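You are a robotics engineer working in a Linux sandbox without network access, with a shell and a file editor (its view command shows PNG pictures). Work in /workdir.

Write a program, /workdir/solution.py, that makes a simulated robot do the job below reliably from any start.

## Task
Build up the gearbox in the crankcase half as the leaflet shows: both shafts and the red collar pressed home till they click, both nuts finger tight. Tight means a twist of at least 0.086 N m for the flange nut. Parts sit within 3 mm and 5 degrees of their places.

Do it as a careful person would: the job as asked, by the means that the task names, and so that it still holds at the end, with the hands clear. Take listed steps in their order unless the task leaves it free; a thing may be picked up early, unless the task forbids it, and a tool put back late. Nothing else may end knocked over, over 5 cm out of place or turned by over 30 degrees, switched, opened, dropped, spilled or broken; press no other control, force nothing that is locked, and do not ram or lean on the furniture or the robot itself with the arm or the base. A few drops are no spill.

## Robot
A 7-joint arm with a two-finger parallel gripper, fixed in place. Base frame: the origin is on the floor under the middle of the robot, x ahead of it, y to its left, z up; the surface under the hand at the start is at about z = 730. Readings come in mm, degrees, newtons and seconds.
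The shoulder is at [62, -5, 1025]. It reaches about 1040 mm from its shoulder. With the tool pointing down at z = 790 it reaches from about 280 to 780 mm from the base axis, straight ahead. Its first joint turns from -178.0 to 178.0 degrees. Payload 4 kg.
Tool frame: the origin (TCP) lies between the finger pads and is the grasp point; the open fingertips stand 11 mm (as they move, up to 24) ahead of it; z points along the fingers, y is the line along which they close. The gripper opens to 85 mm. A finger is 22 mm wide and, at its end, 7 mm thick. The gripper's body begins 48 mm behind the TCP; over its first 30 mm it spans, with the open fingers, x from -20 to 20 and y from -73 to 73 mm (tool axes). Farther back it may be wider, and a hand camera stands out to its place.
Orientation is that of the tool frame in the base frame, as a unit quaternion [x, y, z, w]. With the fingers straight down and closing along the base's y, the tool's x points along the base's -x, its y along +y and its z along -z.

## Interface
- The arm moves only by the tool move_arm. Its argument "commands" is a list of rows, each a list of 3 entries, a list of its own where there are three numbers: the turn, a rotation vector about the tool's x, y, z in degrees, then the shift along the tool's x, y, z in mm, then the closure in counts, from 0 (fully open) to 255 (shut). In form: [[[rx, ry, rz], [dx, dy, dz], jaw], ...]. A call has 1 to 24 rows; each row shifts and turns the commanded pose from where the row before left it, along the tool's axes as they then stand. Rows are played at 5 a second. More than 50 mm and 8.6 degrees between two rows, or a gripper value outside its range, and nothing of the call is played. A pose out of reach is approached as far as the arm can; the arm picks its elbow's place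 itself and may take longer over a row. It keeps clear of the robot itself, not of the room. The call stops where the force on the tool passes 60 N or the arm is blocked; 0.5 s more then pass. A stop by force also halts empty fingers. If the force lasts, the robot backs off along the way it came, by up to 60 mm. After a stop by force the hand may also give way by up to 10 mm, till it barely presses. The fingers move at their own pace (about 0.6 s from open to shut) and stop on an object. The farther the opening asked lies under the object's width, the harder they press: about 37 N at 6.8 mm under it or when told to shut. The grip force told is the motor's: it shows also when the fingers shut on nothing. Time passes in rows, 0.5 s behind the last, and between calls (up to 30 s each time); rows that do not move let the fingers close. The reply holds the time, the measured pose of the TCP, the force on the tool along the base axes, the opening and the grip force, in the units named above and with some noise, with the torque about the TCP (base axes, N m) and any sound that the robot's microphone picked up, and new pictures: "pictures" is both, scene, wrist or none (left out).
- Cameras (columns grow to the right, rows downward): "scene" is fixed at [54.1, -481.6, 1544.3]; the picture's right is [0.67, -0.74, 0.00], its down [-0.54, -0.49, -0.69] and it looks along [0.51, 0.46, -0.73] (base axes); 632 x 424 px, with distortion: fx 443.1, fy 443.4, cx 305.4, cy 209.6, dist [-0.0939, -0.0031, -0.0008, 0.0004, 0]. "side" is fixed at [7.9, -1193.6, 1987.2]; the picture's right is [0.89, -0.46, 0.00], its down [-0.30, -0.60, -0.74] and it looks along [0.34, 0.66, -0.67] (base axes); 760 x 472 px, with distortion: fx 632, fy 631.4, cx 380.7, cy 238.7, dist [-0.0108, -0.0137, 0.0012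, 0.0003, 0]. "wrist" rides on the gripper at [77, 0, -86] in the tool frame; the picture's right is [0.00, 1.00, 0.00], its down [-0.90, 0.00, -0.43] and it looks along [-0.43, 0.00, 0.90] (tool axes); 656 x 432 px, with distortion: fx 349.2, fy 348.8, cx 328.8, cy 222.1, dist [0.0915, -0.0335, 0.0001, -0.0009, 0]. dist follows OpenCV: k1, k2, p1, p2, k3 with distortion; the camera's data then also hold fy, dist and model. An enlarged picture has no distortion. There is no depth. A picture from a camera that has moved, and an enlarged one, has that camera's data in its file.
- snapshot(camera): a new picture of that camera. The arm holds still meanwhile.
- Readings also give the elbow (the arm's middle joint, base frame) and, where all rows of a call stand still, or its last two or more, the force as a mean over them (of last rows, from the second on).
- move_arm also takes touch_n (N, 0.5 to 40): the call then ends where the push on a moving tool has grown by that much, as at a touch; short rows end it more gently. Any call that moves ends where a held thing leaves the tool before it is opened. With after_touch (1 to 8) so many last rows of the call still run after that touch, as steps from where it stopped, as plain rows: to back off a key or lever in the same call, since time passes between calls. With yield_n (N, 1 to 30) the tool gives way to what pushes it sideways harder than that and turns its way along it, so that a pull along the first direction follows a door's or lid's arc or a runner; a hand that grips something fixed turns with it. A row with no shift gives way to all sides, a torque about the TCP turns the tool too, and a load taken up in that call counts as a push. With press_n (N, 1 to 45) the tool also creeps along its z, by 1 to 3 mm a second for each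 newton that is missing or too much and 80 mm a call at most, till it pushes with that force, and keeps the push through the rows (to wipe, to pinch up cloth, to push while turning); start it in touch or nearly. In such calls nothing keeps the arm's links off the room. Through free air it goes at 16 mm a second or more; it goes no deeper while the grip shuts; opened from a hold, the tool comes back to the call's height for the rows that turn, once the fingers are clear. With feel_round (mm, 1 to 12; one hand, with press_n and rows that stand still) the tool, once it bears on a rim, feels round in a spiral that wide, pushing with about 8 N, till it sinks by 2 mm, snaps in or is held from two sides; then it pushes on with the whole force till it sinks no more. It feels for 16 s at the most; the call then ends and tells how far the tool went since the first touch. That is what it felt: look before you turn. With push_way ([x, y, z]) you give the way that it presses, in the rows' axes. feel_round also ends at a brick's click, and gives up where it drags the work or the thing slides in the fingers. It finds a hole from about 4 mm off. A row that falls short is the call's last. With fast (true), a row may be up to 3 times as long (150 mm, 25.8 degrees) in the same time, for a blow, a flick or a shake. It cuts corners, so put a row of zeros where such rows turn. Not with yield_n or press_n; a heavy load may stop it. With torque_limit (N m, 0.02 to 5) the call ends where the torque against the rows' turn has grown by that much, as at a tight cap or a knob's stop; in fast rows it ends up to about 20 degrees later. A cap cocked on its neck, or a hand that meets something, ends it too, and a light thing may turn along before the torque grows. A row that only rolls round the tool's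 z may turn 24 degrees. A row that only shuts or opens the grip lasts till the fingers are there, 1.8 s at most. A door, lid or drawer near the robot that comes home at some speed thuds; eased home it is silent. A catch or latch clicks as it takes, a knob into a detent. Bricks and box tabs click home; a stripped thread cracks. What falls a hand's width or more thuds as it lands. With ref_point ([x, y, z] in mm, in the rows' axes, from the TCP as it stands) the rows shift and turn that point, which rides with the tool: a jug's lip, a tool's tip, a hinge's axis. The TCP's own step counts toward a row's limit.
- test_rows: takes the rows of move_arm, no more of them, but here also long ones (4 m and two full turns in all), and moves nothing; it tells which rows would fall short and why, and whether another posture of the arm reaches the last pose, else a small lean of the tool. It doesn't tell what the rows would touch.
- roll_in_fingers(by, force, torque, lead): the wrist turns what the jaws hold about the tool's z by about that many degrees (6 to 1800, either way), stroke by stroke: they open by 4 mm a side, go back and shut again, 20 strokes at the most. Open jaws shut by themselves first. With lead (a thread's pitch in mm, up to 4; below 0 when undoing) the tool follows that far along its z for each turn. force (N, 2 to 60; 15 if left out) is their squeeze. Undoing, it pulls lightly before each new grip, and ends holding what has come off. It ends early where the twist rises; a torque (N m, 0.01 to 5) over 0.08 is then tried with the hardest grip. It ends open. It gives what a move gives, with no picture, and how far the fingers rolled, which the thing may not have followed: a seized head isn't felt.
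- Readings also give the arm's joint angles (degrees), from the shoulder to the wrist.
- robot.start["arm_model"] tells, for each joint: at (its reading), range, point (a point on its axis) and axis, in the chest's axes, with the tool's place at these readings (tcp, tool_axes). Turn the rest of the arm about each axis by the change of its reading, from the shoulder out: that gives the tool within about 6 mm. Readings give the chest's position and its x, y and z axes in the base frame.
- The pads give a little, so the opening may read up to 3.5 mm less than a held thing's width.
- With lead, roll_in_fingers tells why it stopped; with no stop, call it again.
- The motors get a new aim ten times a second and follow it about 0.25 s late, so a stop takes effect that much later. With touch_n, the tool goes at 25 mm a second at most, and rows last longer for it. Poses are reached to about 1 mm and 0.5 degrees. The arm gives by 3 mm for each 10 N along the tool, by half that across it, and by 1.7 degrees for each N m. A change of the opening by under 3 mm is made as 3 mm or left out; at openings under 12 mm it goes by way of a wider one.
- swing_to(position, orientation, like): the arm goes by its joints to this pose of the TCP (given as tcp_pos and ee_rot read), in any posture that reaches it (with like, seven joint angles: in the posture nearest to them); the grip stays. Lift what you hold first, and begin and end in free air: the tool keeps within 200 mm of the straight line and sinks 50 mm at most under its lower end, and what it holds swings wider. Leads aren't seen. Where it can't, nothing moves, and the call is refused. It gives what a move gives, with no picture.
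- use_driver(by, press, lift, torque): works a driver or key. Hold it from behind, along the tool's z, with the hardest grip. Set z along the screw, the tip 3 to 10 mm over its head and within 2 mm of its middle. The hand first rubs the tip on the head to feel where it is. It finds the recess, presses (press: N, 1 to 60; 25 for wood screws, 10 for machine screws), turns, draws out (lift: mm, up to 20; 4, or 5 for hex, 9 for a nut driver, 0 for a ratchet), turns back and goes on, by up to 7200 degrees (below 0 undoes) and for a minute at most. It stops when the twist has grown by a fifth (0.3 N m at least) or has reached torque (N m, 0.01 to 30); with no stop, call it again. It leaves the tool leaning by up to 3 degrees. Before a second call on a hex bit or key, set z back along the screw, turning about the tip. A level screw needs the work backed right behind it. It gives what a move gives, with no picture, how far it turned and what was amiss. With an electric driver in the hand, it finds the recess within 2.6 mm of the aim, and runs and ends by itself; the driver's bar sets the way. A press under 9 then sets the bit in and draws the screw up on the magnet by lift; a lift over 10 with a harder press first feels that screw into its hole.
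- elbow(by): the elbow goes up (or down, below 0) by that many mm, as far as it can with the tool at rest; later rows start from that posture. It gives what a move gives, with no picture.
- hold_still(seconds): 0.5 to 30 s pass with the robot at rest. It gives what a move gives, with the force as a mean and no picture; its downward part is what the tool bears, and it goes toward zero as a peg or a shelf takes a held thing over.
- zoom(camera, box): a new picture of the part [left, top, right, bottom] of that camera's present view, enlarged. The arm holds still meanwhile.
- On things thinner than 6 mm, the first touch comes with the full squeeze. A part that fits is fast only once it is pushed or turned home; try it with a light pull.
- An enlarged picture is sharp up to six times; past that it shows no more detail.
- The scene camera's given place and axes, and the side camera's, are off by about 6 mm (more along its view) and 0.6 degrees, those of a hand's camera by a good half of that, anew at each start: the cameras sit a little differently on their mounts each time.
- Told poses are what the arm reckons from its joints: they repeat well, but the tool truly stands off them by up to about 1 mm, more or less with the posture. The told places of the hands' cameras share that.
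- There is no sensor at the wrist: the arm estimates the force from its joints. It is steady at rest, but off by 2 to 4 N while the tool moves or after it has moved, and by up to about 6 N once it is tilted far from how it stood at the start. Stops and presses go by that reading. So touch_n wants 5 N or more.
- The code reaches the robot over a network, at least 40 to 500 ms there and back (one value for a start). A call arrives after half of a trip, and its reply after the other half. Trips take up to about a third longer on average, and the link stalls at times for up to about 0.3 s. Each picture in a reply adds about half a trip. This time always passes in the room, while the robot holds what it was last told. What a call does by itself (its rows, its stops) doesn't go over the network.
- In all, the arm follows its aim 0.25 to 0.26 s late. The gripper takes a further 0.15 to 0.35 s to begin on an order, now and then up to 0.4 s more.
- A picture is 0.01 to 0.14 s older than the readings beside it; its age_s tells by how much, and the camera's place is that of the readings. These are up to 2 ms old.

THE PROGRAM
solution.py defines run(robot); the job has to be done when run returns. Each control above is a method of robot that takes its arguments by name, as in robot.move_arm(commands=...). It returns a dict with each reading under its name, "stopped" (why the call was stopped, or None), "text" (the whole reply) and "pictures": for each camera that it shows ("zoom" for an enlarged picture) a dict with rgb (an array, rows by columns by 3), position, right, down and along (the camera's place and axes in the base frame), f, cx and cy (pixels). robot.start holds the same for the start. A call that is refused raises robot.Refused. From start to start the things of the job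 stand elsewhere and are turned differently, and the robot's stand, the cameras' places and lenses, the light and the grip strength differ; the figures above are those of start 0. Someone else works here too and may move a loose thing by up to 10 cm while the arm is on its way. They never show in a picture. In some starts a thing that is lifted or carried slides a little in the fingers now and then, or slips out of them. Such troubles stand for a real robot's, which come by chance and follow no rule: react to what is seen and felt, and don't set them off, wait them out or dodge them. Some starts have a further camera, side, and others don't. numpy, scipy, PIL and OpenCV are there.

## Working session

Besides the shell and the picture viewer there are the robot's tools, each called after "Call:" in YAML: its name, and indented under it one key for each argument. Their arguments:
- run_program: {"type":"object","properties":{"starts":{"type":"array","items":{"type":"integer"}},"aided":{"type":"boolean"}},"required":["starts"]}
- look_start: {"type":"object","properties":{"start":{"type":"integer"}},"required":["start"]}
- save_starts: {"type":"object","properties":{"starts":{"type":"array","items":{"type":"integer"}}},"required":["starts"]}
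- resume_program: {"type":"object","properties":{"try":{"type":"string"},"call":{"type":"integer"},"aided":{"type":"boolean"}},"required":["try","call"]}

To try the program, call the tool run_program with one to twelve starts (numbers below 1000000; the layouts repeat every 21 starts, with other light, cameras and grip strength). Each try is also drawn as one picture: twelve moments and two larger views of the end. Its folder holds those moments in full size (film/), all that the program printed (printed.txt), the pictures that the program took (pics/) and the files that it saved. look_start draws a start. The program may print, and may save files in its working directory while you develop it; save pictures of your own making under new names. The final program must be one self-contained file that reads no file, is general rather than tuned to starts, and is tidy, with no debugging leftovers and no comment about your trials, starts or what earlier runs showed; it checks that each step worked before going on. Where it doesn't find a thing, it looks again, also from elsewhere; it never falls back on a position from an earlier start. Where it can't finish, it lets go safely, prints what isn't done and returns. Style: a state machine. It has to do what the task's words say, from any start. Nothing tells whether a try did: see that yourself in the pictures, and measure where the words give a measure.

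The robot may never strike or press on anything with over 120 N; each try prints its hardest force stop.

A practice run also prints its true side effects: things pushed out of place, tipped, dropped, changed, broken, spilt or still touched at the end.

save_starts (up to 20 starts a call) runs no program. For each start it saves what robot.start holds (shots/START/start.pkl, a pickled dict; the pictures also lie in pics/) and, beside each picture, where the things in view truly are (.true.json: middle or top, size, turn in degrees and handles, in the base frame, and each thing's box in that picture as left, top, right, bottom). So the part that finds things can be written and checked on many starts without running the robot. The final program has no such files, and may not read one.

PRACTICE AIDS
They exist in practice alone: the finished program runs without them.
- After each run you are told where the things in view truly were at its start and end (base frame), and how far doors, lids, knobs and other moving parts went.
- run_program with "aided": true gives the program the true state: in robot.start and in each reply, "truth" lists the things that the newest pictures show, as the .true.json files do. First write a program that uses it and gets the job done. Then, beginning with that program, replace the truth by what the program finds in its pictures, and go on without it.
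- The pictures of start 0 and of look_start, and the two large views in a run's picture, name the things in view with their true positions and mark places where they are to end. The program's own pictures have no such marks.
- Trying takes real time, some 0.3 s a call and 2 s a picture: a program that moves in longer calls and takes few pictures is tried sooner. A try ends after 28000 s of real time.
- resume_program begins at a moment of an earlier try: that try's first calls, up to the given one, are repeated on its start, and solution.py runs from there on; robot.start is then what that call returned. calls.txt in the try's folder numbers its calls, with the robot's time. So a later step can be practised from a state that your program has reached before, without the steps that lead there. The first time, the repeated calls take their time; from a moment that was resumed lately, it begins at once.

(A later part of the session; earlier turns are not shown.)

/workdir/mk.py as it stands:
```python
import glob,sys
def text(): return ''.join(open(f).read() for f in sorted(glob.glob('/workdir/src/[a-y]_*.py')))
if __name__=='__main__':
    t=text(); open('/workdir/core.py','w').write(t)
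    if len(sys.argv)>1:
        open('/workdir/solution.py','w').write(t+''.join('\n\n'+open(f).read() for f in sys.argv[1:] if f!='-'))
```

```bash
cd /workdir && sed -n 1,310p src/i_job.py
```

```text
# ---------------------------------------------------------------- the job

SURVEYS = ([(450, 160), (450, -190), (620, -190), (620, 160), (790, 160), (790, -190)],
           [(410, -210), (410, 250), (550, 250), (550, -210), (690, -210), (690, 250), (830, 250), (830, -150)])
CALIBRATION_LOOKS = (330, 90, 0), (230, 90, -8), (230, 0, 22), (230, -90, -8), (330, -90, 0)
RUMMAGE_LOOKS = list(product((-90, -45, 0, 45, 90), (-18, -8, 12, 26, 38)))
DRAG_FORCE = 9
NUT_TORQUE = 0.18       # N m
CHECK_ANGLES = 90, 55   # between the camera's side and the case
MOST_VISITS = 14        # of one state within one step


class State(Enum):
    START = auto()
    SURVEY = auto()
    FIND_CASE = auto()
    CALIBRATE = auto()
    FIND = auto()
    RUMMAGE = auto()
    PICK = auto()
    RAKE = auto()
    DRAG = auto()
    CARRY = auto()
    THREAD = auto()
    SET_DOWN = auto()
    CHECK = auto()
    MESH = auto()
    PRESS = auto()
    TIGHTEN = auto()
    NEXT = auto()
    UNBLOCK = auto()
    FINISH = auto()
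    DONE = auto()


class Job:
    """Each state is a method of the same name, which gives the next state."""

    def __init__(self, robot):
        self.robot = robot
        self.arm = Arm(robot)
        self.bench = Bench()
        self.steps = leaflet()      # those still to do
        self.built = CASE           # the case with what is in it
        self.case = None            # its pose
        self.rough_case = None      # its match and its shape in the survey
        self.pictures = []          # of the last survey
        self.views = []
        self.random = np.random.default_rng(0)
        self.begin_step()

    def begin_step(self):
        self.visits = Counter()
        self.found = None           # the part's pose where it lies
        self.hint = None            # a place to look for it first
        self.surveyed = False       # the table has been surveyed since the part was last moved
        self.around = []            # tall things near it
        self.astray = False         # it does not stand as it was laid out, so that any hold on it is makeshift
        self.in_hand = None         # its pose in the tool frame
        self.misses = 0             # how often it has not gone onto its pin in this hold
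        self.let_go = False         # it has left the fingers, and may be on its pin
        self.threaded = False       # it was on its pin when it left them
        self.level = None           # the height at which it sits on its pin
        self.driven = None          # what showed that it has been pressed or screwed home

    def left_at(self, place):
        self.hint, self.surveyed, self.misses = place * [1, 1, 0] + TABLE * UP, False, 0

    @property
    def step(self):
        return self.steps[0]

    @property
    def part(self):
        return self.step.part

    def run(self):
        state = State.START
        while state is not State.DONE:
            self.visits[state] += 1
            if self.visits[state] > MOST_VISITS:
                state = State.FINISH
            try:
                state = getattr(self, state.name.lower())()
            except Slipped:
                print(f"The {self.part.name} slipped from the fingers.")
                self.left_at(self.arm.pose[:3, 3])
                self.let_go, self.threaded = True, False
                state = State.CHECK
            except (Blocked, self.robot.Refused):
                state = State.UNBLOCK

    def resume(self):
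        if self.case is None:
            return State.SURVEY
        if self.arm.load is not None:
            return State.CARRY
        return State.CHECK if self.let_go else State.FIND

    # ------------------------------------------------------------ looking

    def start(self):
        self.arm.unwind()
        return State.SURVEY

    def survey(self):
        arm = self.arm
        if arm.load is None:
            arm.open(WIDE_OPEN)
        self.pictures, views = [], []
        for x, y in SURVEYS[1 - self.visits[State.SURVEY] % 2]:
            place = np.array([x, y, TABLE])
            arm.look(place, 430, -azimuth(place), SIGHT_ANGLE)
            for box in HALVES:
                self.pictures.append(arm.picture(box))
                views.append(arm.past_the_fingers(self.pictures[-1]))
        arm.table_shade = table_shade_in(views)
        for view in views:
            view.table_shade = arm.table_shade
        self.bench.update(views)
        self.views, self.surveyed = views, True
        return State.FIND_CASE

    def assemblies(self):
        """What the case may look like now."""
        return [self.built.joined(self.part.shape, self.step.x, self.step.seat)] * self.let_go + [self.built]

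    def find_case(self):
        if self.case is not None and any(match.edges > 0.7 for shape in self.assemblies()
                                         for match in ranked(shape, [self.case], self.views, 1)):
            return self.resume()
        places = self.bench.occupied(120, 4)
        places = places[np.linalg.norm(places - [600, 0, TABLE], axis=1) < 330]
        matches = [(match, shape) for shape in self.assemblies() for match in cases_in(shape, self.views, places)]
        self.case = None
        if not matches:
            return State.SURVEY
        self.rough_case = max(matches, key=lambda entry: entry[0].score)
        return State.CALIBRATE

    def calibrate(self):
        """Looks at the case from several sides to learn how the camera sits, and which way round the case is."""
        arm, (rough, shape) = self.arm, self.rough_case
        middle = rough.pose[:3, 3] + 26 * UP
        poses, pictures, views = [], [], []
        for look in CALIBRATION_LOOKS:
            arm.look(middle, *look)
            poses.append(arm.pose)
            pictures.append(arm.close_up(middle, 55))
            views.append(arm.past_the_fingers(pictures[-1]))
        first = [as_seen_in(view, shape, rough.pose) for view in views]
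        ways = ([fit(shape, pose @ way, [view], [0.8, 0.8, 2, 0.4, 0.4, 0.5]) for pose, view in zip(first, views)]
                for way in spun(180))
        matches = max(ways, key=lambda matches: sum(match.score for match in matches))
        if min(match.edges for match in matches) < 0.6:
            return State.SURVEY
        error, case, misfit = calibration(shape, views, [match.pose for match in matches], arm.mount_error)
        if misfit > 0.6:
            return State.SURVEY
        shift = arm.frame_shift
        arm.align_frames(poses, pictures)
        arm.mount_error, self.case = error, shifted(case, arm.frame_shift - shift)
        self.views = [arm.view(picture) for picture in self.pictures]
        self.bench.update(self.views)
        return self.resume()

    def sight_case(self):
        """Measures the case anew from where the hand is. Tells whether it is still there."""
        view = self.arm.past_the_fingers(self.arm.picture(OVERVIEW))
        match = max((fit(shape, self.case, [view], [3, 3, 0, 0, 0, 1], (1.5, 0.7, 0.3)) for shape in self.assemblies()),
                    key=lambda match: match.edges)
        if match.edges > 0.65:
            self.case = match.pose
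        return match.edges > 0.65

    def find(self):
        anyhow = self.visits[State.FIND] > 1
        places = [match.pose[:3, 3] for match in sightings(self.part, self.views, self.bench, anyhow)[:3]]
        for place in places if self.hint is None else [self.hint, *places]:
            self.found = self.inspect(place, anyhow)
            if self.found is not None:
                self.hint = self.found[:3, 3]
                self.astray = self.found[2, 2] < 0.9
                return State.PICK
        self.hint = None
        return State.RUMMAGE if self.surveyed else State.SURVEY

    def inspect(self, place, anyhow):
        """Looks at the table round a place. Gives the part's pose if it is there."""
        arm, part = self.arm, self.part
        arm.open(WIDE_OPEN)
        arm.look(place, 350)
        overview = arm.view(arm.picture(OVERVIEW))
        before = self.bench.taken
        self.bench.update([overview])
        for match in sightings(part, [overview], self.bench, anyhow)[:2]:
            in_block = part in SHAFTS and match.pose[2, 2] > 0.9
            match = identified(part, match.pose, [self.close_view(match.pose)], slack_on_table(match.pose, 2, 2))
            if match and (in_block or match.free > 0.55 and match.edges + match.free > 1.75 * anyhow):
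                pose = match.pose
                self.bench.taken = before
                overview.hide(part.shape.body, pose)
                self.bench.update([overview])
                self.around = self.tall_things([overview], pose)
                return pose
        return None

    def close_view(self, pose):
        shape = self.part.shape
        radius = np.hypot(shape.radius, shape.height / 2) + 8
        return self.arm.past_the_fingers(self.arm.close_up(carry(pose, shape.centre)[0], radius))

    def rummage(self):
        """Looks from several sides for a part that has fallen into the case, or on or against another thing."""
        part, shape = self.part, self.part.shape
        spots = [(self.case[:3, 3], 120 + shape.radius)]
        spots += [(match.pose[:3, 3], 36) for match in sightings(part, self.views, self.bench, True)[:2]]
        self.arm.open(WIDE_OPEN)
        for spot, half in spots:
            places = at_height(square_grid(half, 6 if part is BRIDGE else 3) + spot[:2], TABLE)
            places = places[widened(self.bench.taken, 10)[cells_of(places)] > 0]
            views = self.look_round(spot * [1, 1, 0] + (TABLE + 20) * UP, places + 20 * UP, 250 + half)
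            self.around = self.block_in(views)
            grounds = [heights_of([(thing, self.case), *self.around]) for thing in (CASE, self.built)]
            grounds.append(np.maximum(grounds[-1], LOW * self.bench.taken))
            matches = strays(part, views, places, grounds, on_edge=self.visits[State.RUMMAGE] % 2 == 0)
            for pose in [match.pose for match in matches if match.edges > 0.65 and self.is_loose(match.pose)][:2]:
                views = self.look_round(carry(pose, shape.centre)[0], carry(pose, shape.body), 230 + shape.radius, pose)
                match = identified(part, pose, showing(shape, pose, views), [1.5, 1.5, 1.5, 6, 6, 4])
                if match and self.is_loose(match.pose):
                    self.found, self.astray = match.pose, True
                    return State.PICK
        return State.SURVEY

    def look_round(self, place, points, distance, pose=None):
        """Three unlike views of a place that show the most of some points; close-ups if the part's pose is given."""
        arm, views = self.arm, []
        hands = np.array([arm.looking_at(place, distance, *look) for look in RUMMAGE_LOOKS])
        sights = (hands @ arm.mount)[:, :3, 3] - place
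        rays = unit(sights)[:, None, None] * np.arange(0, 120, 5)[:, None] + thinned(points, 100)[:, None]
        seen = self.depth_in_gearbox(rays.reshape(-1, 3)).reshape(rays.shape[:3]).max(axis=2) < 0
        wanted, merits = np.ones(seen.shape[1]), ramp(strain(hands), 1.1, 0.95)
        for _ in range(3):
            best = np.argmax(merits * (1 + seen @ wanted))
            wanted[seen[best]] *= 0.5 if pose is None else 1
            merits *= ramp(angle_between(sights, sights[best]), 0, 20)
            arm.travel(hands[best])
            view = arm.past_the_fingers(arm.picture(OVERVIEW)) if pose is None else self.close_view(pose)
            views.append(view.hide_behind(self.built, self.case))
        return views

    def depth_in_gearbox(self, points):
        return self.built.depth(carry(np.linalg.inv(self.case), points))

    def is_loose(self, pose):
        """Whether the part can lie at a pose, which it cannot where the table or the gearbox is."""
        points = carry(pose, self.part.shape.core)
        return np.mean(self.depth_in_gearbox(points) > 0) < 0.35 and points[:, 2].min() > TABLE - 3

    def block_in(self, views):
        return [(BLOCK, block.pose) for block in blocks_in(views, self.bench)[:1] if block.colours > 0.6]

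    def tall_things(self, views, but):
        """The block and the shafts and tubes that stand about, except the one at a pose."""
        things = self.block_in(views)
        if self.part is DARK_SHAFT:
            things += [(BRIGHT_SHAFT.shape, pose @ socket) for _, pose in things for socket in SOCKETS]
        if any(step.part is TUBE for step in self.steps):
            tubes = sightings(TUBE, views, self.bench, anyhow=False)
            things += [(TUBE.shape, tube.pose) for tube in tubes if tube.score > 2.2]
        return [(shape, pose) for shape, pose in things
                if shape is BLOCK or np.linalg.norm(pose[:3, 3] - but[:3, 3]) > self.part.shape.radius]

    # ------------------------------------------------------------ fetching

    def relief(self, things=(), without=False):
        """How high things stand on the table, with or without the part that was found."""
        taken = self.bench.without(self.part.shape, self.found) if without else self.bench.taken
        return Relief(taken & ~self.bench.off_the_table(), [(self.built, self.case), *things])

    def plan_seat(self, in_hand, relief):
        """How to let the part go on its pin, with the camera facing the case."""
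        step = self.step
        targets = self.case @ step.pose(step.seat) @ spun(360 if self.part is BRIDGE else 15)
        ahead = self.arm.mount[:3, 3] + 180 * turn(y=-SIGHT_ANGLE)[:, 2]
        aside = np.linalg.norm((carry(targets @ np.linalg.inv(in_hand), ahead)[:, 0] - self.case[:3, 3])[:, :2], axis=1)
        slack = max(step.mouth - step.seat - 1.5 * self.part.shape.height, step.travel + 2)
        return plan_release(self.part, in_hand, targets, aside / 80, relief, slack)

    def free_spot(self):
        shape = self.part.shape
        return self.bench.free_spot(max(shape.radius, shape.height / 2), self.arm.pose[:3, 3])

    def may_be_fitted(self):
        """A part that is astray is first stood on the table, except a shaft, which would not stand."""
        return not self.astray or self.part in SHAFTS

    def choose_grasp(self, relief):
        """The best grasp that serves to fit the part; else the best that serves to lay it down."""
        part, spot = self.part, self.free_spot()
        for narrow in (False, True):
            best, least = None, np.inf
            for grasp in plan_grasps(part, self.found, relief, narrow):
                in_hand = squared_up(part, grasp.hand, grasp.pose)
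                if self.may_be_fitted() and not narrow and self.plan_seat(in_hand, relief):
                    return grasp
                release = grasp.cost < least and plan_set_down(part, in_hand, spot, relief)
                if release and grasp.cost + release.cost < least:
```

```bash
cd /workdir && sed -n 311,600p src/i_job.py
```

```text
                    best, least = grasp, grasp.cost + release.cost
            if best:
                self.astray = True
                return best
        return None

    def pick(self):
        arm, part = self.arm, self.part
        self.let_go = False
        grasp = self.choose_grasp(self.relief(self.around, without=True))
        if grasp is None:
            return State.RAKE
        hand, pose = grasp.hand, grasp.pose
        arm.open(part.width + grasp.play)
        gap = carry(pose, part.shape.body)[:, 2].max() + 4 - carry(hand, hand_points(round(arm.width)))[:, 2].min()
        near = shifted(hand, gap * upward_along_pads(hand))
        arm.travel(near)
        arm.approach(near, 0, 0.1 * grasp.play + 0.1)
        arm.line(hand, 3, touch_n=9)
        if arm.off(hand) > 3:
            arm.line(near, 5)
            return State.DRAG if self.astray and self.visits[State.PICK] % 2 == 0 else State.FIND
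        arm.shut()
        if not part.width - 6 < arm.width < part.width + 4:
            arm.open(part.width + grasp.play)
            return State.FIND
        self.hold(squared_up(part, arm.pose, pose))
        if self.astray and not self.draw_out():
            arm.open(part.width + grasp.play)
            return State.DRAG
        self.bench.taken = self.bench.without(part.shape, self.found)
        return State.CARRY

    def draw_out(self):
        """Eases the held part out from between other things, or back if it is caught. Tells whether it came."""
        arm, start = self.arm, self.arm.pose
        path = way_out(self.part.shape, start @ self.in_hand, self.depth_in_gearbox)
        caught = arm.play(path @ np.linalg.inv(self.in_hand), touch_n=20) and arm.pose[2, 3] < start[2, 3] + 25
        if caught:
            arm.line(start, 3, touch_n=12)
        return not caught

    def hold(self, in_hand):
        arm, shape = self.arm, self.part.shape
        self.in_hand = in_hand
        arm.load, arm.held_width = carry(in_hand, thinned(shape.body, 600)), arm.width
        arm.hang = np.linalg.norm(arm.load, axis=1).max() * shape.slender

    def rake(self):
        """Draws a part that is too far out to be taken towards the base, with the open fingers behind it."""
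        arm = self.arm
        on_table = carry(self.found, self.part.shape.body)[:, 2].min() < TABLE + 4
        stroke = on_table and plan_rake(self.part, self.found, self.relief(self.around, without=True))
        if not stroke:
            return State.DRAG
        start, end = stroke
        arm.open(RAKE_WIDTH)
        arm.travel(start)
        arm.approach(start, 20, 1)
        arm.line(start, 3, touch_n=8)
        if arm.off(start) < 3:
            arm.line(end, 4, touch_n=14)
            self.left_at((self.found + arm.pose - start)[:3, 3])
            arm.line(shifted(arm.pose, 8 * unit((start - end)[:3, 3])), 4)
        return State.FIND

    def drag(self):
        """Slides a part that the fingers cannot get round into the open, with the shut fingers on its top."""
        arm = self.arm
        stroke = plan_drag(self.part, self.found, self.relief(self.around, without=True), self.depth_in_gearbox,
                           self.random)
        if stroke is None:
            return State.SURVEY
        start, end = stroke
        arm.rise()
        arm.shut()
        arm.travel(start)
        arm.approach(start, 8, 0.7)
        if arm.line(shifted(start, -6 * UP), 1.5, touch_n=6):
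            arm.push(DRAG_FORCE, rows=3)
            arm.line(shifted(arm.pose, (end - start)[:3, 3]), 2, **arm.downward(DRAG_FORCE))
        arm.rise()
        return State.FIND

    def measure_hold(self):
        """Measures how the part sits in the fingers. Tells whether it could."""
        arm, shape = self.arm, self.part.shape
        pose = arm.pose @ self.in_hand
        view = arm.view(arm.close_up(carry(pose, shape.centre)[0], 0.6 * max(shape.radius, shape.height / 2) + 18))
        match = in_the_fingers(self.part, pose, view)
        if match.edges < 0.8 or match.colours < 0.4:
            return False
        self.hold(np.linalg.inv(arm.pose) @ match.pose)
        return True

    def carry(self):
        """Brings the part over its place, and measures both there."""
        arm = self.arm
        if self.misses or self.astray:      # the part shows more plainly against the bare table
            spot = self.free_spot()
            arm.look(spot + 150 * turn(z=azimuth(spot))[:, 0], 200)
            if not self.measure_hold():
                return State.SET_DOWN
        plan = self.plan_seat(self.in_hand, self.relief())
        if plan is None or self.misses > 2 or not self.may_be_fitted():
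            return State.SET_DOWN
        self.astray = False
        expected = self.in_hand
        arm.travel(plan.pose @ np.linalg.inv(expected))
        if not self.sight_case() and self.visits[State.CARRY] == 1:
            return State.SURVEY
        if not self.measure_hold() and not self.misses:
            self.misses += 1
            return State.CARRY
        return State.CARRY if angle_between(expected[:3, 2], self.in_hand[:3, 2]) > 6 else State.THREAD

    def set_down(self):
        arm, spot = self.arm, self.free_spot()
        plan = plan_set_down(self.part, self.in_hand, spot, self.relief())
        if plan is None:
            hand = pose_of(spot, hand_axes(azimuth(spot)))
            hand[2, 3] += TABLE + 1 - carry(hand, np.vstack([arm.load, hand_points(round(arm.width))]))[:, 2].min()
        else:
            hand = shifted(plan.pose, plan.rise * UP) @ np.linalg.inv(self.in_hand)
        arm.travel(hand)
        arm.approach(hand, 12, 1.5)
        arm.line(shifted(hand, -3 * UP), 1.5, touch_n=6)
        arm.open(self.part.width + 2 * PLAY)
        self.left_at(spot)
        return State.FIND

    # ------------------------------------------------------------ fitting

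    def thread(self):
        arm, step = self.arm, self.step
        plan = self.plan_seat(self.in_hand, self.relief())
        if plan is None:
            return State.SET_DOWN
        target, rise = plan.pose, plan.rise
        # Keep the spin that the hand has now, unless the part has only one.
        if self.part is not BRIDGE:
            now = (arm.pose @ self.in_hand)[:3, :3]
            target = pose_of(target[:3, 3], turn_between(now[:, 2], UP) @ now)

        def hand_at(height):
            return shifted(target, UP * (height - step.seat)) @ np.linalg.inv(self.in_hand)

        def height():
            return (arm.pose @ self.in_hand)[2, 3] - TABLE

        arm.clicked = False
        self.misses += 1
        entered, low = step.mouth - 3.5, step.seat + max(rise, step.travel)
        arm.approach(hand_at(step.mouth), 4, 0.6)
        arm.line(hand_at(step.mouth - 5), 1.5, touch_n=6)
        if height() > entered:
            arm.push(8, rows=3, feel_round=3)
        if height() > entered:
            return State.CARRY
        for _ in range(2):
            if height() > low + 1:
                down = low - 2 * (rise < 2) - height()
                arm.line(shifted(arm.pose, UP * down), 2.5, touch_n=6)
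        if height() > max(low + 4, step.mouth - 1.2 * self.part.shape.height):
            return State.CARRY
        self.left_at(arm.pose[:3, 3])
        self.let_go, self.threaded, self.driven = True, True, "it clicked" if arm.clicked else None
        arm.open(self.part.width + PLAY)
        return State.CHECK

    def bearing_to_case(self, place, angle):
        """The bearing nearest to zero at which the hand at a place makes an angle with the case."""
        return wrapped(heading(self.case[:3, 0]) + angle - azimuth(place), 180)

    def check(self):
        arm, step = self.arm, self.step
        shape = self.part.shape
        middle = carry(self.case @ step.pose(step.seat + 4), UP * 0.7 * shape.height)[0]
        arm.rise()
        arm.open(WIDE_OPEN)
        for angle in CHECK_ANGLES:
            arm.look(middle, 200, self.bearing_to_case(middle, angle), -15)
            if not self.sight_case() and self.visits[State.CHECK] == 1:
                return State.SURVEY
            view = arm.view(arm.close_up(middle, min(shape.radius, 40) + shape.height / 4 + 12))
            self.level = level_of(step, self.case, view.hide_behind(self.built, self.case), self.threaded)
            if self.level is not None:
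                break
        else:
            return State.FIND
        if self.level < step.seat + 4 and (self.driven or not step.travel):
            return State.NEXT
        if self.part in MATES:
            return State.MESH
        return State.TIGHTEN if self.part is NUT else State.PRESS

    def fingertips_at(self, x, height, width):
        """The upright hand pose with the fingertips at a height in the case, closing across it."""
        place = (self.case @ [x, 0, height + fingertip(width), 1])[:3]
        return pose_of(place, hand_axes(azimuth(place) + self.bearing_to_case(place, 0)))

    def mesh(self):
        """Rocks the bright gear of the pair, so that the dark one's teeth drop between its own."""
        arm, mate = self.arm, MATES[self.part]
        hand = self.fingertips_at(BRIGHT, self.step.seat + 4, mate.width)
        arm.open(mate.width + PLAY)
        arm.travel(hand)
        arm.approach(hand, 20, 0.6)
        arm.line(hand, 2, touch_n=8)
        if arm.off(hand) < 2:
            arm.shut()
            arm.play([hand @ pose_of(axes=turn(z=13 * swing)) for swing in np.sin(np.linspace(0, 4 * np.pi, 24))])
            arm.open(mate.width + PLAY)
        return State.CHECK

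    def press(self):
        """Presses on the part's top, astride its pin, till it clicks or has sunk to its seat."""
        arm, step, part = self.arm, self.step, self.part
        width = part.bore + 1.3 if part.bore else 0
        hand = self.fingertips_at(step.x, self.level + part.shape.height, width)
        arm.open(width)
        arm.travel(hand)
        arm.clicked = False
        arm.approach(hand, 5, 0.6)
        arm.line(shifted(hand, UP * (step.seat - self.level - 4)), 1.5, touch_n=6)
        for force in (15, 25, 35, 45) if step.travel else (12,):
            arm.push(force)
            if arm.clicked:
                self.driven = "it clicked"
                return State.CHECK
        if step.travel and self.visits[State.PRESS] > 2:
            self.driven = "it goes no deeper, but no click was heard"
        return State.CHECK

    def tighten(self):
        arm = self.arm
        place = self.fingertips_at(self.step.x, self.level + NUT.hold[0], NUT.width)[:3, 3]
        hand = pose_of(place, hand_axes(azimuth(place)))
        arm.open(NUT.width + PLAY)
        arm.travel(hand)
        arm.approach(hand, 12, 0.6)
        arm.line(hand, 2, touch_n=8)
        if arm.off(hand) > 2:
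            return State.CHECK
        arm.settle(hand, 0.6)
        tight = self.screw_down() and self.screw_down()
        self.driven = f"it bears a twist of {NUT_TORQUE} N m" if tight else None
        return State.CHECK

    def screw_down(self):
        """Rolls the nut on for a while. Tells whether it held against the torque, with the fingers still round it."""
        reply = self.arm.read(self.robot.roll_in_fingers(by=1800, force=15, torque=NUT_TORQUE, lead=1.25))
        return "torque asked for" in str(reply["stopped"]) and self.arm.width > NUT.width + 3.5

    def next(self):
        step = self.steps.pop(0)
        print(f"The {step.part.name} is in place" + (f": {self.driven}." if self.driven else "."))
        self.built = self.built.joined(step.part.shape, step.x, step.seat)
        self.begin_step()
        return State.FIND if self.steps else State.FINISH

    # ------------------------------------------------------------ trouble and the end

    def unblock(self):
        self.arm.unwind()
        return self.resume()

    def finish(self):
        arm = self.arm
        try:
            if arm.load is not None:
                self.set_down()
            arm.unwind()
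        except (Slipped, Blocked, self.robot.Refused):
            print("The arm could not draw back as planned.")
        if self.steps:
            print("Not done:", ", ".join(step.part.name for step in self.steps))
        return State.DONE


def run(robot):
    Job(robot).run()
```

```bash
cd /workdir && python3 mk.py - && wc -l solution.py && diff core.py solution.py && echo same; grep -nE "open\(|pickle|imwrite|savez|truth|dev_|import os|import sys|import time" solution.py | grep -v "arm.open\|self.open\|def open"; awk 'length>120' solution.py | wc -l; python3 -m pyflakes solution.py 2>&1 | head; python3 -c "import solution; print(solution.run)"; tail -5 solution.py; cp solution.py final_v5.py
```

```text
2047 solution.py
same
0
python3.13: No module named pyflakes
<function run at 0x7f79ed138d60>
        return State.DONE


def run(robot):
    Job(robot).run()
```

Call:
run_program:
  starts: [60,61,62,63,64,65,66,67]

```text
start 60: the program ran to its end; ended at 2195 s after 1029 calls; force stops 0; side effects: none; picture: runs/025_start60/film.png
truly, at the start (base frame, mm): crankcase half middle [608.0, -68.0, 787.0], turned -94.0 degrees; red ringed bright gear middle [494.0, 26.0, 736.0], turned 23.0 degrees; red ringed dark gear middle [812.0, 178.0, 736.0], turned -19.0 degrees; yellow ringed bright gear middle [461.0, 115.0, 736.0], turned -12.0 degrees; yellow ringed dark gear middle [492.0, -336.0, 736.0], turned -13.0 degrees; green ringed bright gear middle [487.0, -431.0, 736.0], turned -168.0 degrees; green ringed dark gear middle [448.0, 412.0, 736.0], turned -26.0 degrees; blue ringed bright gear middle [814.0, 82.0, 736.0], turned 11.0 degrees; blue ringed dark gear middle [475.0, -69.0, 736.0], turned 4.0 degrees;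 small bronze spacer middle [483.0, -160.0, 735.0], turned 165.0 degrees; large bronze spacer middle [502.0, 284.0, 735.0], turned 101.0 degrees; distance tube middle [489.0, 235.0, 757.0], turned 1.0 degrees; distance tube middle [617.0, -330.0, 757.0], turned -70.0 degrees; bearing bridge middle [743.0, -76.0, 735.0], turned 86.0 degrees; black oil seal middle [613.0, -423.0, 734.0], turned 156.0 degrees; front sprocket middle [655.0, -228.0, 735.0], turned 3.0 degrees
truly, at the end (base frame, mm): crankcase half middle [608.0, -68.0, 787.0], turned -94.0 degrees; red ringed bright gear middle [494.0, 26.0, 736.0], turned 23.0 degrees; red ringed dark gear middle [812.0, 178.0, 736.0], turned -19.0 degrees; yellow ringed bright gear middle [461.0, 115.0, 736.0], turned -12.0 degrees; yellow ringed dark gear middle [492.0, -336.0, 736.0], turned -13.0 degrees; green ringed bright gear middle [487.0, -431.0, 736.0], turned -168.0 degrees; green ringed dark gear middle [448.0, 412.0, 736.0], turned -26.0 degrees; blue ringed bright gear middle [814.0, 82.0, 736.0], turned 11.0 degrees; blue ringed dark gear middle [475.0, -69.0, 736.0], turned 4.0 degrees; small bronze spacer middle [483.0, -160.0, 735.0], turned 165.0 degrees; large bronze spacer middle [502.0, 284.0, 735.0], turned 101.0 degrees; distance tube middle [489.0, 235.0, 757.0], turned 1.0 degrees; distance tube middle [617.0, -330.0, 757.0], turned -70.0 degrees; bearing bridge middle [743.0, -76.0, 735.0], turned 86.0 degrees; black oil seal middle [613.0, -423.0, 734.0], turned 156.0 degrees; front sprocket middle [655.0, -228.0, 735.0], turned 3.0 degrees
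The dark shaft is in place: it clicked.
The bright shaft slipped from the fingers.
Not done: bright shaft, red ringed bright gear, red ringed dark gear, yellow ringed bright gear, yellow ringed dark gear, green ringed bright gear, green ringed dark gear, blue ringed bright gear, blue ringed dark gear, distance tube, distance tube, small spacer, large spacer, bearing bridge, oil seal, flange nut, flange nut, front sprocket, red collar

start 61: the program ran to its end; ended at 1558 s after 697 calls; force stops 0; side effects: none; picture: runs/025_start61/film.png
truly, at the start (base frame, mm): crankcase half middle [572.0, 121.0, 787.0], turned -176.0 degrees; red ringed bright gear middle [495.0, -2.0, 736.0], turned -3.0 degrees; red ringed dark gear middle [632.0, 307.0, 736.0], turned 9.0 degrees; yellow ringed bright gear middle [537.0, 393.0, 736.0], turned 161.0 degrees; yellow ringed dark gear middle [660.0, -98.0, 736.0], turned -69.0 degrees; green ringed bright gear middle [566.0, -64.0, 736.0], turned 31.0 degrees; green ringed dark gear middle [411.0, 275.0, 736.0], turned -75.0 degrees; blue ringed bright gear middle [813.0, 339.0, 736.0], turned -94.0 degrees; blue ringed dark gear middle [755.0, -178.0, 736.0], turned 4.0 degrees; small bronze spacer middle [582.0, -223.0, 735.0], turned -4.0 degrees; large bronze spacer middle [612.0, 471.0, 735.0], turned -5.0 degrees; distance tube middle [767.0, 190.0, 757.0], turned -46.0 degrees; distance tube middle [526.0, -127.0, 757.0], turned -76.0 degrees; bearing bridge middle [773.0, 53.0, 735.0], turned -67.0 degrees; black oil seal middle [580.0, -289.0, 734.0], turned 84.0 degrees; front sprocket middle [675.0, -200.0, 735.0], turned 101.0 degrees
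truly, at the end (base frame, mm): crankcase half middle [570.0, 119.0, 787.0], turned -176.0 degrees; red ringed bright gear middle [592.0, 120.0, 768.0], turned 114.0 degrees; red ringed dark gear middle [550.0, 118.0, 768.0], turned -6.0 degrees; yellow ringed bright gear middle [591.0, 121.0, 780.0], turned 167.0 degrees; yellow ringed dark gear middle [549.0, 118.0, 780.0], turned -19.0 degrees; green ringed bright gear middle [592.0, 121.0, 792.0], turned 80.0 degrees; green ringed dark gear middle [550.0, 118.0, 792.0], turned -89.0 degrees; blue ringed bright gear middle [592.0, 121.0, 804.0], turned -136.0 degrees; blue ringed dark gear middle [549.0, 118.0, 804.0], turned 24.0 degrees; small bronze spacer middle [591.0, 121.0, 815.0], turned -51.0 degrees; large bronze spacer middle [550.0, 118.0, 815.0], turned -47.0 degrees; distance tube middle [487.0, 113.0, 793.0], turned -63.0 degrees; distance tube middle [654.0, 125.0, 793.0], turned 121.0 degrees; bearing bridge middle [570.0, 119.0, 826.0], turned -176.0 degrees; black oil seal middle [549.0, 118.0, 835.0], turned 163.0 degrees; front sprocket middle [549.0, 118.0, 844.0], turned 150.0 degrees
The dark shaft is in place: it clicked.
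The bright shaft is in place: it clicked.
The red ringed bright gear is in place.
The red ringed dark gear is in place.
The yellow ringed bright gear is in place.
The yellow ringed dark gear is in place.
The green ringed bright gear is in place.
The green ringed dark gear is in place.
The blue ringed bright gear is in place.
The blue ringed dark gear is in place.
The distance tube is in place.
The distance tube is in place.
The small spacer is in place.
The large spacer is in place.
The bearing bridge is in place.
The oil seal is in place.
The flange nut is in place: it bears a twist of 0.18 N m.
The flange nut is in place: it bears a twist of 0.18 N m.
The front sprocket is in place.
The red collar is in place: it clicked.

start 62: the program ran to its end; ended at 1497 s after 666 calls; force stops 0; side effects: none; picture: runs/025_start62/film.png
truly, at the start (base frame, mm): crankcase half middle [604.0, 13.0, 787.0], turned -93.0 degrees; red ringed bright gear middle [437.0, -275.0, 736.0], turned 84.0 degrees; red ringed dark gear middle [630.0, 219.0, 736.0], turned -102.0 degrees; yellow ringed bright gear middle [660.0, 359.0, 736.0], turned -11.0 degrees; yellow ringed dark gear middle [693.0, -238.0, 736.0], turned -17.0 degrees; green ringed bright gear middle [737.0, -86.0, 736.0], turned 95.0 degrees; green ringed dark gear middle [430.0, 290.0, 736.0], turned 120.0 degrees; blue ringed bright gear middle [728.0, 60.0, 736.0], turned -114.0 degrees; blue ringed dark gear middle [585.0, -329.0, 736.0], turned 171.0 degrees; small bronze spacer middle [516.0, -324.0, 735.0], turned -125.0 degrees; large bronze spacer middle [808.0, 363.0, 735.0], turned 61.0 degrees; distance tube middle [484.0, -15.0, 757.0], turned 139.0 degrees; distance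 tube middle [374.0, -119.0, 757.0], turned -178.0 degrees; bearing bridge middle [801.0, 192.0, 735.0], turned 90.0 degrees; black oil seal middle [472.0, -211.0, 734.0], turned -18.0 degrees; front sprocket middle [780.0, -313.0, 735.0], turned 13.0 degrees
truly, at the end (base frame, mm): crankcase half middle [600.0, 13.0, 787.0], turned -92.0 degrees; red ringed bright gear middle [601.0, 34.0, 768.0], turned 98.0 degrees; red ringed dark gear middle [600.0, -8.0, 768.0], turned -12.0 degrees; yellow ringed bright gear middle [601.0, 33.0, 780.0], turned -16.0 degrees; yellow ringed dark gear middle [600.0, -8.0, 780.0], turned 131.0 degrees; green ringed bright gear middle [601.0, 34.0, 792.0], turned 61.0 degrees; green ringed dark gear middle [600.0, -8.0, 792.0], turned -124.0 degrees; blue ringed bright gear middle [601.0, 34.0, 804.0], turned -116.0 degrees; blue ringed dark gear middle [600.0, -8.0, 804.0], turned -69.0 degrees; small bronze spacer middle [601.0, 33.0, 815.0], turned -97.0 degrees; large bronze spacer middle [599.0, -8.0, 815.0], turned 119.0 degrees; distance tube middle [604.0, 96.0, 793.0], turned 138.0 degrees; distance tube middle [598.0, -71.0, 793.0], turned -79.0 degrees; bearing bridge middle [600.0, 13.0, 826.0], turned -92.0 degrees; black oil seal middle [600.0, -9.0, 835.0], turned 27.0 degrees; front sprocket middle [600.0, -8.0, 844.0], turned 97.0 degrees
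The dark shaft is in place: it clicked.
The bright shaft is in place: it clicked.
The red ringed bright gear is in place.
The red ringed dark gear is in place.
The yellow ringed bright gear is in place.
The yellow ringed dark gear is in place.
The green ringed bright gear is in place.
The green ringed dark gear is in place.
The blue ringed bright gear is in place.
The blue ringed dark gear is in place.
The distance tube is in place.
The distance tube is in place.
The small spacer is in place.
The large spacer is in place.
The bearing bridge is in place.
The oil seal is in place.
The flange nut is in place: it bears a twist of 0.18 N m.
The flange nut is in place: it bears a twist of 0.18 N m.
The front sprocket is in place.
The red collar is in place: it clicked.

start 63: the program ran to its end; ended at 1478 s after 674 calls; force stops 0; side effects: none; picture: runs/025_start63/film.png
truly, at the start (base frame, mm): crankcase half middle [620.0, 0.0, 787.0], turned -90.0 degrees; red ringed bright gear middle [574.0, -148.0, 736.0], turned 20.0 degrees; red ringed dark gear middle [476.0, 64.0, 736.0], turned -113.0 degrees; yellow ringed bright gear middle [580.0, 262.0, 736.0], turned 174.0 degrees; yellow ringed dark gear middle [611.0, -270.0, 736.0], turned -172.0 degrees; green ringed bright gear middle [661.0, -169.0, 736.0], turned -49.0 degrees; green ringed dark gear middle [461.0, -79.0, 736.0], turned -156.0 degrees; blue ringed bright gear middle [836.0, 261.0, 736.0], turned -37.0 degrees; blue ringed dark gear middle [469.0, -369.0, 736.0], turned 51.0 degrees; small bronze spacer middle [345.0, -211.0, 735.0], turned -144.0 degrees; large bronze spacer middle [626.0, 350.0, 735.0], turned 157.0 degrees; distance tube middle [563.0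, 205.0, 757.0], turned -36.0 degrees; distance tube middle [539.0, -351.0, 757.0], turned -66.0 degrees; bearing bridge middle [786.0, 103.0, 735.0], turned -89.0 degrees; black oil seal middle [372.0, -107.0, 734.0], turned 80.0 degrees; front sprocket middle [796.0, -303.0, 735.0], turned 4.0 degrees
truly, at the end (base frame, mm): crankcase half middle [620.0, 0.0, 787.0], turned -90.0 degrees; red ringed bright gear middle [620.0, 21.0, 768.0], turned 37.0 degrees; red ringed dark gear middle [621.0, -21.0, 768.0], turned 58.0 degrees; yellow ringed bright gear middle [620.0, 21.0, 780.0], turned 68.0 degrees; yellow ringed dark gear middle [620.0, -21.0, 780.0], turned -52.0 degrees; green ringed bright gear middle [621.0, 21.0, 792.0], turned -97.0 degrees; green ringed dark gear middle [621.0, -21.0, 792.0], turned -172.0 degrees; blue ringed bright gear middle [620.0, 21.0, 804.0], turned -111.0 degrees; blue ringed dark gear middle [620.0, -21.0, 804.0], turned 144.0 degrees; small bronze spacer middle [621.0, 21.0, 815.0], turned 169.0 degrees; large bronze spacer middle [621.0, -21.0, 815.0], turned -157.0 degrees; distance tube middle [620.0, -84.0, 793.0], turned 55.0 degrees; distance tube middle [620.0, 83.0, 793.0], turned -66.0 degrees; bearing bridge middle [621.0, 0.0, 826.0], turned -90.0 degrees; black oil seal middle [621.0, -21.0, 835.0], turned -176.0 degrees; front sprocket middle [620.0, -21.0, 844.0], turned 79.0 degrees
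The dark shaft is in place: it clicked.
The bright shaft is in place: it clicked.
The red ringed bright gear is in place.
The red ringed dark gear is in place.
The yellow ringed bright gear is in place.
The yellow ringed dark gear is in place.
The green ringed bright gear is in place.
The green ringed dark gear is in place.
The blue ringed bright gear is in place.
The blue ringed dark gear is in place.
The distance tube is in place.
The distance tube is in place.
The small spacer is in place.
The large spacer is in place.
The bearing bridge is in place.
The oil seal is in place.
The flange nut is in place: it bears a twist of 0.18 N m.
The flange nut is in place: it bears a twist of 0.18 N m.
The front sprocket is in place.
The red collar is in place: it clicked.

start 64: the program ran to its end; ended at 1666 s after 704 calls; force stops 0; side effects: none; picture: runs/025_start64/film.png
truly, at the start (base frame, mm): crankcase half middle [674.0, -2.0, 787.0], turned -68.0 degrees; red ringed bright gear middle [453.0, 144.0, 736.0], turned -107.0 degrees; red ringed dark gear middle [430.0, 226.0, 736.0], turned 77.0 degrees; yellow ringed bright gear middle [753.0, 184.0, 736.0], turned -34.0 degrees; yellow ringed dark gear middle [690.0, -265.0, 736.0], turned 16.0 degrees; green ringed bright gear middle [485.0, 39.0, 736.0], turned -65.0 degrees; green ringed dark gear middle [739.0, 386.0, 736.0], turned 108.0 degrees; blue ringed bright gear middle [760.0, 271.0, 736.0], turned -164.0 degrees; blue ringed dark gear middle [521.0, -66.0, 736.0], turned -162.0 degrees; small bronze spacer middle [470.0, -226.0, 735.0], turned -124.0 degrees; large bronze spacer middle [378.0, 307.0, 735.0], turned 67.0 degrees; distance tube middle [428.0, 440.0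, 757.0], turned 127.0 degrees; distance tube middle [458.0, -182.0, 757.0], turned 128.0 degrees; bearing bridge middle [832.0, 426.0, 735.0], turned -81.0 degrees; black oil seal middle [819.0, -12.0, 734.0], turned -8.0 degrees; front sprocket middle [376.0, -20.0, 735.0], turned 39.0 degrees
truly, at the end (base frame, mm): crankcase half middle [675.0, -3.0, 787.0], turned -68.0 degrees; red ringed bright gear middle [667.0, 17.0, 768.0], turned 83.0 degrees; red ringed dark gear middle [683.0, -22.0, 768.0], turned -139.0 degrees; yellow ringed bright gear middle [667.0, 17.0, 780.0], turned -100.0 degrees; yellow ringed dark gear middle [682.0, -23.0, 780.0], turned -164.0 degrees; green ringed bright gear middle [667.0, 17.0, 792.0], turned 156.0 degrees; green ringed dark gear middle [682.0, -23.0, 792.0], turned 174.0 degrees; blue ringed bright gear middle [666.0, 17.0, 804.0], turned 121.0 degrees; blue ringed dark gear middle [682.0, -22.0, 804.0], turned 51.0 degrees; small bronze spacer middle [667.0, 16.0, 815.0], turned -58.0 degrees; large bronze spacer middle [683.0, -22.0, 815.0], turned -152.0 degrees; distance tube middle [644.0, 74.0, 793.0], turned 13.0 degrees; distance tube middle [705.0, -80.0, 793.0], turned -79.0 degrees; bearing bridge middle [675.0, -3.0, 826.0], turned -68.0 degrees; black oil seal middle [682.0, -22.0, 835.0], turned 75.0 degrees; front sprocket middle [682.0, -22.0, 844.0], turned 133.0 degrees
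The dark shaft is in place: it clicked.
The bright shaft is in place: it clicked.
The red ringed bright gear is in place.
The red ringed dark gear is in place.
The yellow ringed bright gear is in place.
The yellow ringed dark gear is in place.
The green ringed bright gear is in place.
The green ringed dark gear is in place.
The blue ringed bright gear is in place.
The blue ringed dark gear is in place.
The distance tube is in place.
The distance tube is in place.
The small spacer is in place.
The large spacer is in place.
The bearing bridge is in place.
The oil seal is in place.
The flange nut is in place: it bears a twist of 0.18 N m.
The flange nut is in place: it bears a twist of 0.18 N m.
The front sprocket is in place.
The red collar is in place: it clicked.

start 65: the program ran to its end; ended at 1565 s after 691 calls; force stops 0; side effects: none; picture: runs/025_start65/film.png
truly, at the start (base frame, mm): crankcase half middle [618.0, -23.0, 787.0], turned -91.0 degrees; red ringed bright gear middle [520.0, -172.0, 736.0], turned 64.0 degrees; red ringed dark gear middle [626.0, 156.0, 736.0], turned -89.0 degrees; yellow ringed bright gear middle [448.0, -39.0, 736.0], turned 121.0 degrees; yellow ringed dark gear middle [449.0, -192.0, 736.0], turned 7.0 degrees; green ringed bright gear middle [702.0, -236.0, 736.0], turned -99.0 degrees; green ringed dark gear middle [431.0, 104.0, 736.0], turned -106.0 degrees; blue ringed bright gear middle [794.0, 203.0, 736.0], turned -16.0 degrees; blue ringed dark gear middle [763.0, -370.0, 736.0], turned 154.0 degrees; small bronze spacer middle [687.0, -180.0, 735.0], turned -126.0 degrees; large bronze spacer middle [426.0, 372.0, 735.0], turned 31.0 degrees; distance tube middle [809.0,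 29.0, 757.0], turned -91.0 degrees; distance tube middle [658.0, -345.0, 757.0], turned -69.0 degrees; bearing bridge middle [733.0, -34.0, 735.0], turned 94.0 degrees; black oil seal middle [587.0, -178.0, 734.0], turned -89.0 degrees; front sprocket middle [586.0, -371.0, 735.0], turned -125.0 degrees
truly, at the end (base frame, mm): crankcase half middle [618.0, -23.0, 787.0], turned -91.0 degrees; red ringed bright gear middle [619.0, -2.0, 768.0], turned 84.0 degrees; red ringed dark gear middle [618.0, -44.0, 768.0], turned -72.0 degrees; yellow ringed bright gear middle [619.0, -2.0, 780.0], turned 179.0 degrees; yellow ringed dark gear middle [618.0, -44.0, 780.0], turned -162.0 degrees; green ringed bright gear middle [618.0, -2.0, 792.0], turned -72.0 degrees; green ringed dark gear middle [618.0, -44.0, 792.0], turned -34.0 degrees; blue ringed bright gear middle [618.0, -2.0, 804.0], turned -95.0 degrees; blue ringed dark gear middle [617.0, -44.0, 804.0], turned -100.0 degrees; small bronze spacer middle [619.0, -2.0, 815.0], turned -128.0 degrees; large bronze spacer middle [617.0, -44.0, 815.0], turned 121.0 degrees; distance tube middle [620.0, 60.0, 793.0], turned 175.0 degrees; distance tube middle [616.0, -106.0, 793.0], turned 150.0 degrees; bearing bridge middle [618.0, -23.0, 826.0], turned -91.0 degrees; black oil seal middle [617.0, -44.0, 835.0], turned -45.0 degrees; front sprocket middle [618.0, -44.0, 844.0], turned -5.0 degrees
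The dark shaft is in place: it clicked.
The bright shaft is in place: it clicked.
The red ringed bright gear is in place.
The red ringed dark gear is in place.
The yellow ringed bright gear is in place.
The yellow ringed dark gear is in place.
The green ringed bright gear is in place.
The green ringed dark gear is in place.
The blue ringed bright gear is in place.
The blue ringed dark gear is in place.
The distance tube is in place.
The distance tube is in place.
The small spacer is in place.
The large spacer is in place.
The bearing bridge is in place.
The oil seal is in place.
The flange nut is in place: it bears a twist of 0.18 N m.
The flange nut is in place: it bears a twist of 0.18 N m.
The front sprocket is in place.
The red collar is in place: it clicked.

start 66: the program ran to its end; ended at 1588 s after 695 calls; force stops 0; side effects: none; picture: runs/025_start66/film.png
truly, at the start (base frame, mm): crankcase half middle [619.0, 13.0, 787.0], turned -89.0 degrees; red ringed bright gear middle [458.0, 16.0, 736.0], turned 71.0 degrees; red ringed dark gear middle [597.0, 415.0, 736.0], turned 116.0 degrees; yellow ringed bright gear middle [485.0, 140.0, 736.0], turned -95.0 degrees; yellow ringed dark gear middle [475.0, -91.0, 736.0], turned -59.0 degrees; green ringed bright gear middle [577.0, -251.0, 736.0], turned -158.0 degrees; green ringed dark gear middle [735.0, 68.0, 736.0], turned 25.0 degrees; blue ringed bright gear middle [553.0, 254.0, 736.0], turned 20.0 degrees; blue ringed dark gear middle [653.0, -289.0, 736.0], turned 130.0 degrees; small bronze spacer middle [700.0, -229.0, 735.0], turned 102.0 degrees; large bronze spacer middle [792.0, 289.0, 735.0], turned 176.0 degrees; distance tube middle [783.0, 337.0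, 757.0], turned 65.0 degrees; distance tube middle [658.0, -229.0, 757.0], turned 115.0 degrees; bearing bridge middle [773.0, -82.0, 735.0], turned 69.0 degrees; black oil seal middle [505.0, -269.0, 734.0], turned 169.0 degrees; front sprocket middle [823.0, 67.0, 735.0], turned -85.0 degrees
truly, at the end (base frame, mm): crankcase half middle [618.0, 13.0, 787.0], turned -89.0 degrees; red ringed bright gear middle [617.0, 34.0, 768.0], turned -115.0 degrees; red ringed dark gear middle [618.0, -8.0, 768.0], turned 135.0 degrees; yellow ringed bright gear middle [618.0, 34.0, 780.0], turned -73.0 degrees; yellow ringed dark gear middle [618.0, -8.0, 780.0], turned -86.0 degrees; green ringed bright gear middle [618.0, 34.0, 792.0], turned 98.0 degrees; green ringed dark gear middle [618.0, -8.0, 792.0], turned 122.0 degrees; blue ringed bright gear middle [618.0, 34.0, 804.0], turned -27.0 degrees; blue ringed dark gear middle [618.0, -8.0, 804.0], turned -60.0 degrees; small bronze spacer middle [618.0, 33.0, 815.0], turned 135.0 degrees; large bronze spacer middle [618.0, -8.0, 815.0], turned -138.0 degrees; distance tube middle [617.0, 96.0, 793.0], turned -6.0 degrees; distance tube middle [618.0, -70.0, 793.0], turned -126.0 degrees; bearing bridge middle [618.0, 12.0, 826.0], turned -90.0 degrees; black oil seal middle [618.0, -9.0, 835.0], turned 9.0 degrees; front sprocket middle [619.0, -8.0, 844.0], turned -24.0 degrees
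The dark shaft is in place: it clicked.
The bright shaft is in place: it clicked.
The red ringed bright gear is in place.
The red ringed dark gear is in place.
The yellow ringed bright gear is in place.
The yellow ringed dark gear is in place.
The green ringed bright gear is in place.
The green ringed dark gear slipped from the fingers.
The green ringed dark gear is in place.
The blue ringed bright gear is in place.
The blue ringed dark gear is in place.
The distance tube is in place.
The distance tube is in place.
The small spacer is in place.
The large spacer is in place.
The bearing bridge is in place.
The oil seal slipped from the fingers.
The oil seal is in place.
The flange nut is in place: it bears a twist of 0.18 N m.
The flange nut is in place: it bears a twist of 0.18 N m.
The front sprocket is in place.
The red collar is in place: it clicked.

start 67: the program ran to its end; ended at 1611 s after 655 calls; force stops 0; side effects: none; picture: runs/025_start67/film.png
truly, at the start (base frame, mm): crankcase half middle [621.0, -15.0, 787.0], turned -89.0 degrees; red ringed bright gear middle [518.0, -21.0, 736.0], turned -8.0 degrees; red ringed dark gear middle [758.0, 345.0, 736.0], turned -123.0 degrees; yellow ringed bright gear middle [619.0, 239.0, 736.0], turned 59.0 degrees; yellow ringed dark gear middle [608.0, -182.0, 736.0], turned -164.0 degrees; green ringed bright gear middle [391.0, -32.0, 736.0], turned -94.0 degrees; green ringed dark gear middle [504.0, 53.0, 736.0], turned 100.0 degrees; blue ringed bright gear middle [486.0, 180.0, 736.0], turned 73.0 degrees; blue ringed dark gear middle [701.0, -277.0, 736.0], turned 75.0 degrees; small bronze spacer middle [457.0, -213.0, 735.0], turned -153.0 degrees; large bronze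 spacer middle [809.0, 274.0, 735.0], turned 89.0 degrees; distance tube middle [822.0, 140.0, 757.0], turned -54.0 degrees; distance tube middle [759.0, -303.0, 757.0], turned -58.0 degrees; bearing bridge middle [746.0, 13.0, 735.0], turned -83.0 degrees; black oil seal middle [539.0, -373.0, 734.0], turned -108.0 degrees; front sprocket middle [732.0, -197.0, 735.0], turned -40.0 degrees
truly, at the end (base frame, mm): crankcase half middle [621.0, -16.0, 787.0], turned -89.0 degrees; red ringed bright gear middle [620.0, 5.0, 768.0], turned -114.0 degrees; red ringed dark gear middle [621.0, -37.0, 768.0], turned -94.0 degrees; yellow ringed bright gear middle [621.0, 5.0, 780.0], turned -10.0 degrees; yellow ringed dark gear middle [621.0, -37.0, 780.0], turned -28.0 degrees; green ringed bright gear middle [621.0, 5.0, 792.0], turned -34.0 degrees; green ringed dark gear middle [621.0, -37.0, 792.0], turned -134.0 degrees; blue ringed bright gear middle [621.0, 5.0, 804.0], turned 18.0 degrees; blue ringed dark gear middle [621.0, -36.0, 804.0], turned -165.0 degrees; small bronze spacer middle [620.0, 5.0, 815.0], turned 147.0 degrees; large bronze spacer middle [621.0, -37.0, 815.0], turned 135.0 degrees; distance tube middle [622.0, -98.0, 793.0], turned 21.0 degrees; distance tube middle [620.0, 67.0, 793.0], turned -117.0 degrees; bearing bridge middle [620.0, -15.0, 826.0], turned -89.0 degrees; black oil seal middle [621.0, -37.0, 835.0], turned 27.0 degrees; front sprocket middle [621.0, -36.0, 844.0], turned 96.0 degrees
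The dark shaft is in place: it clicked.
The bright shaft is in place: it clicked.
The red ringed bright gear is in place.
The red ringed dark gear is in place.
The yellow ringed bright gear is in place.
The yellow ringed dark gear is in place.
The green ringed bright gear is in place.
The green ringed dark gear is in place.
The blue ringed bright gear is in place.
The blue ringed dark gear is in place.
The distance tube is in place.
The distance tube is in place.
The small spacer is in place.
The large spacer is in place.
The bearing bridge is in place.
The oil seal is in place.
The flange nut is in place: it bears a twist of 0.18 N m.
The flange nut is in place: it bears a twist of 0.18 N m.
The front sprocket is in place.
The red collar is in place: it clicked.
```

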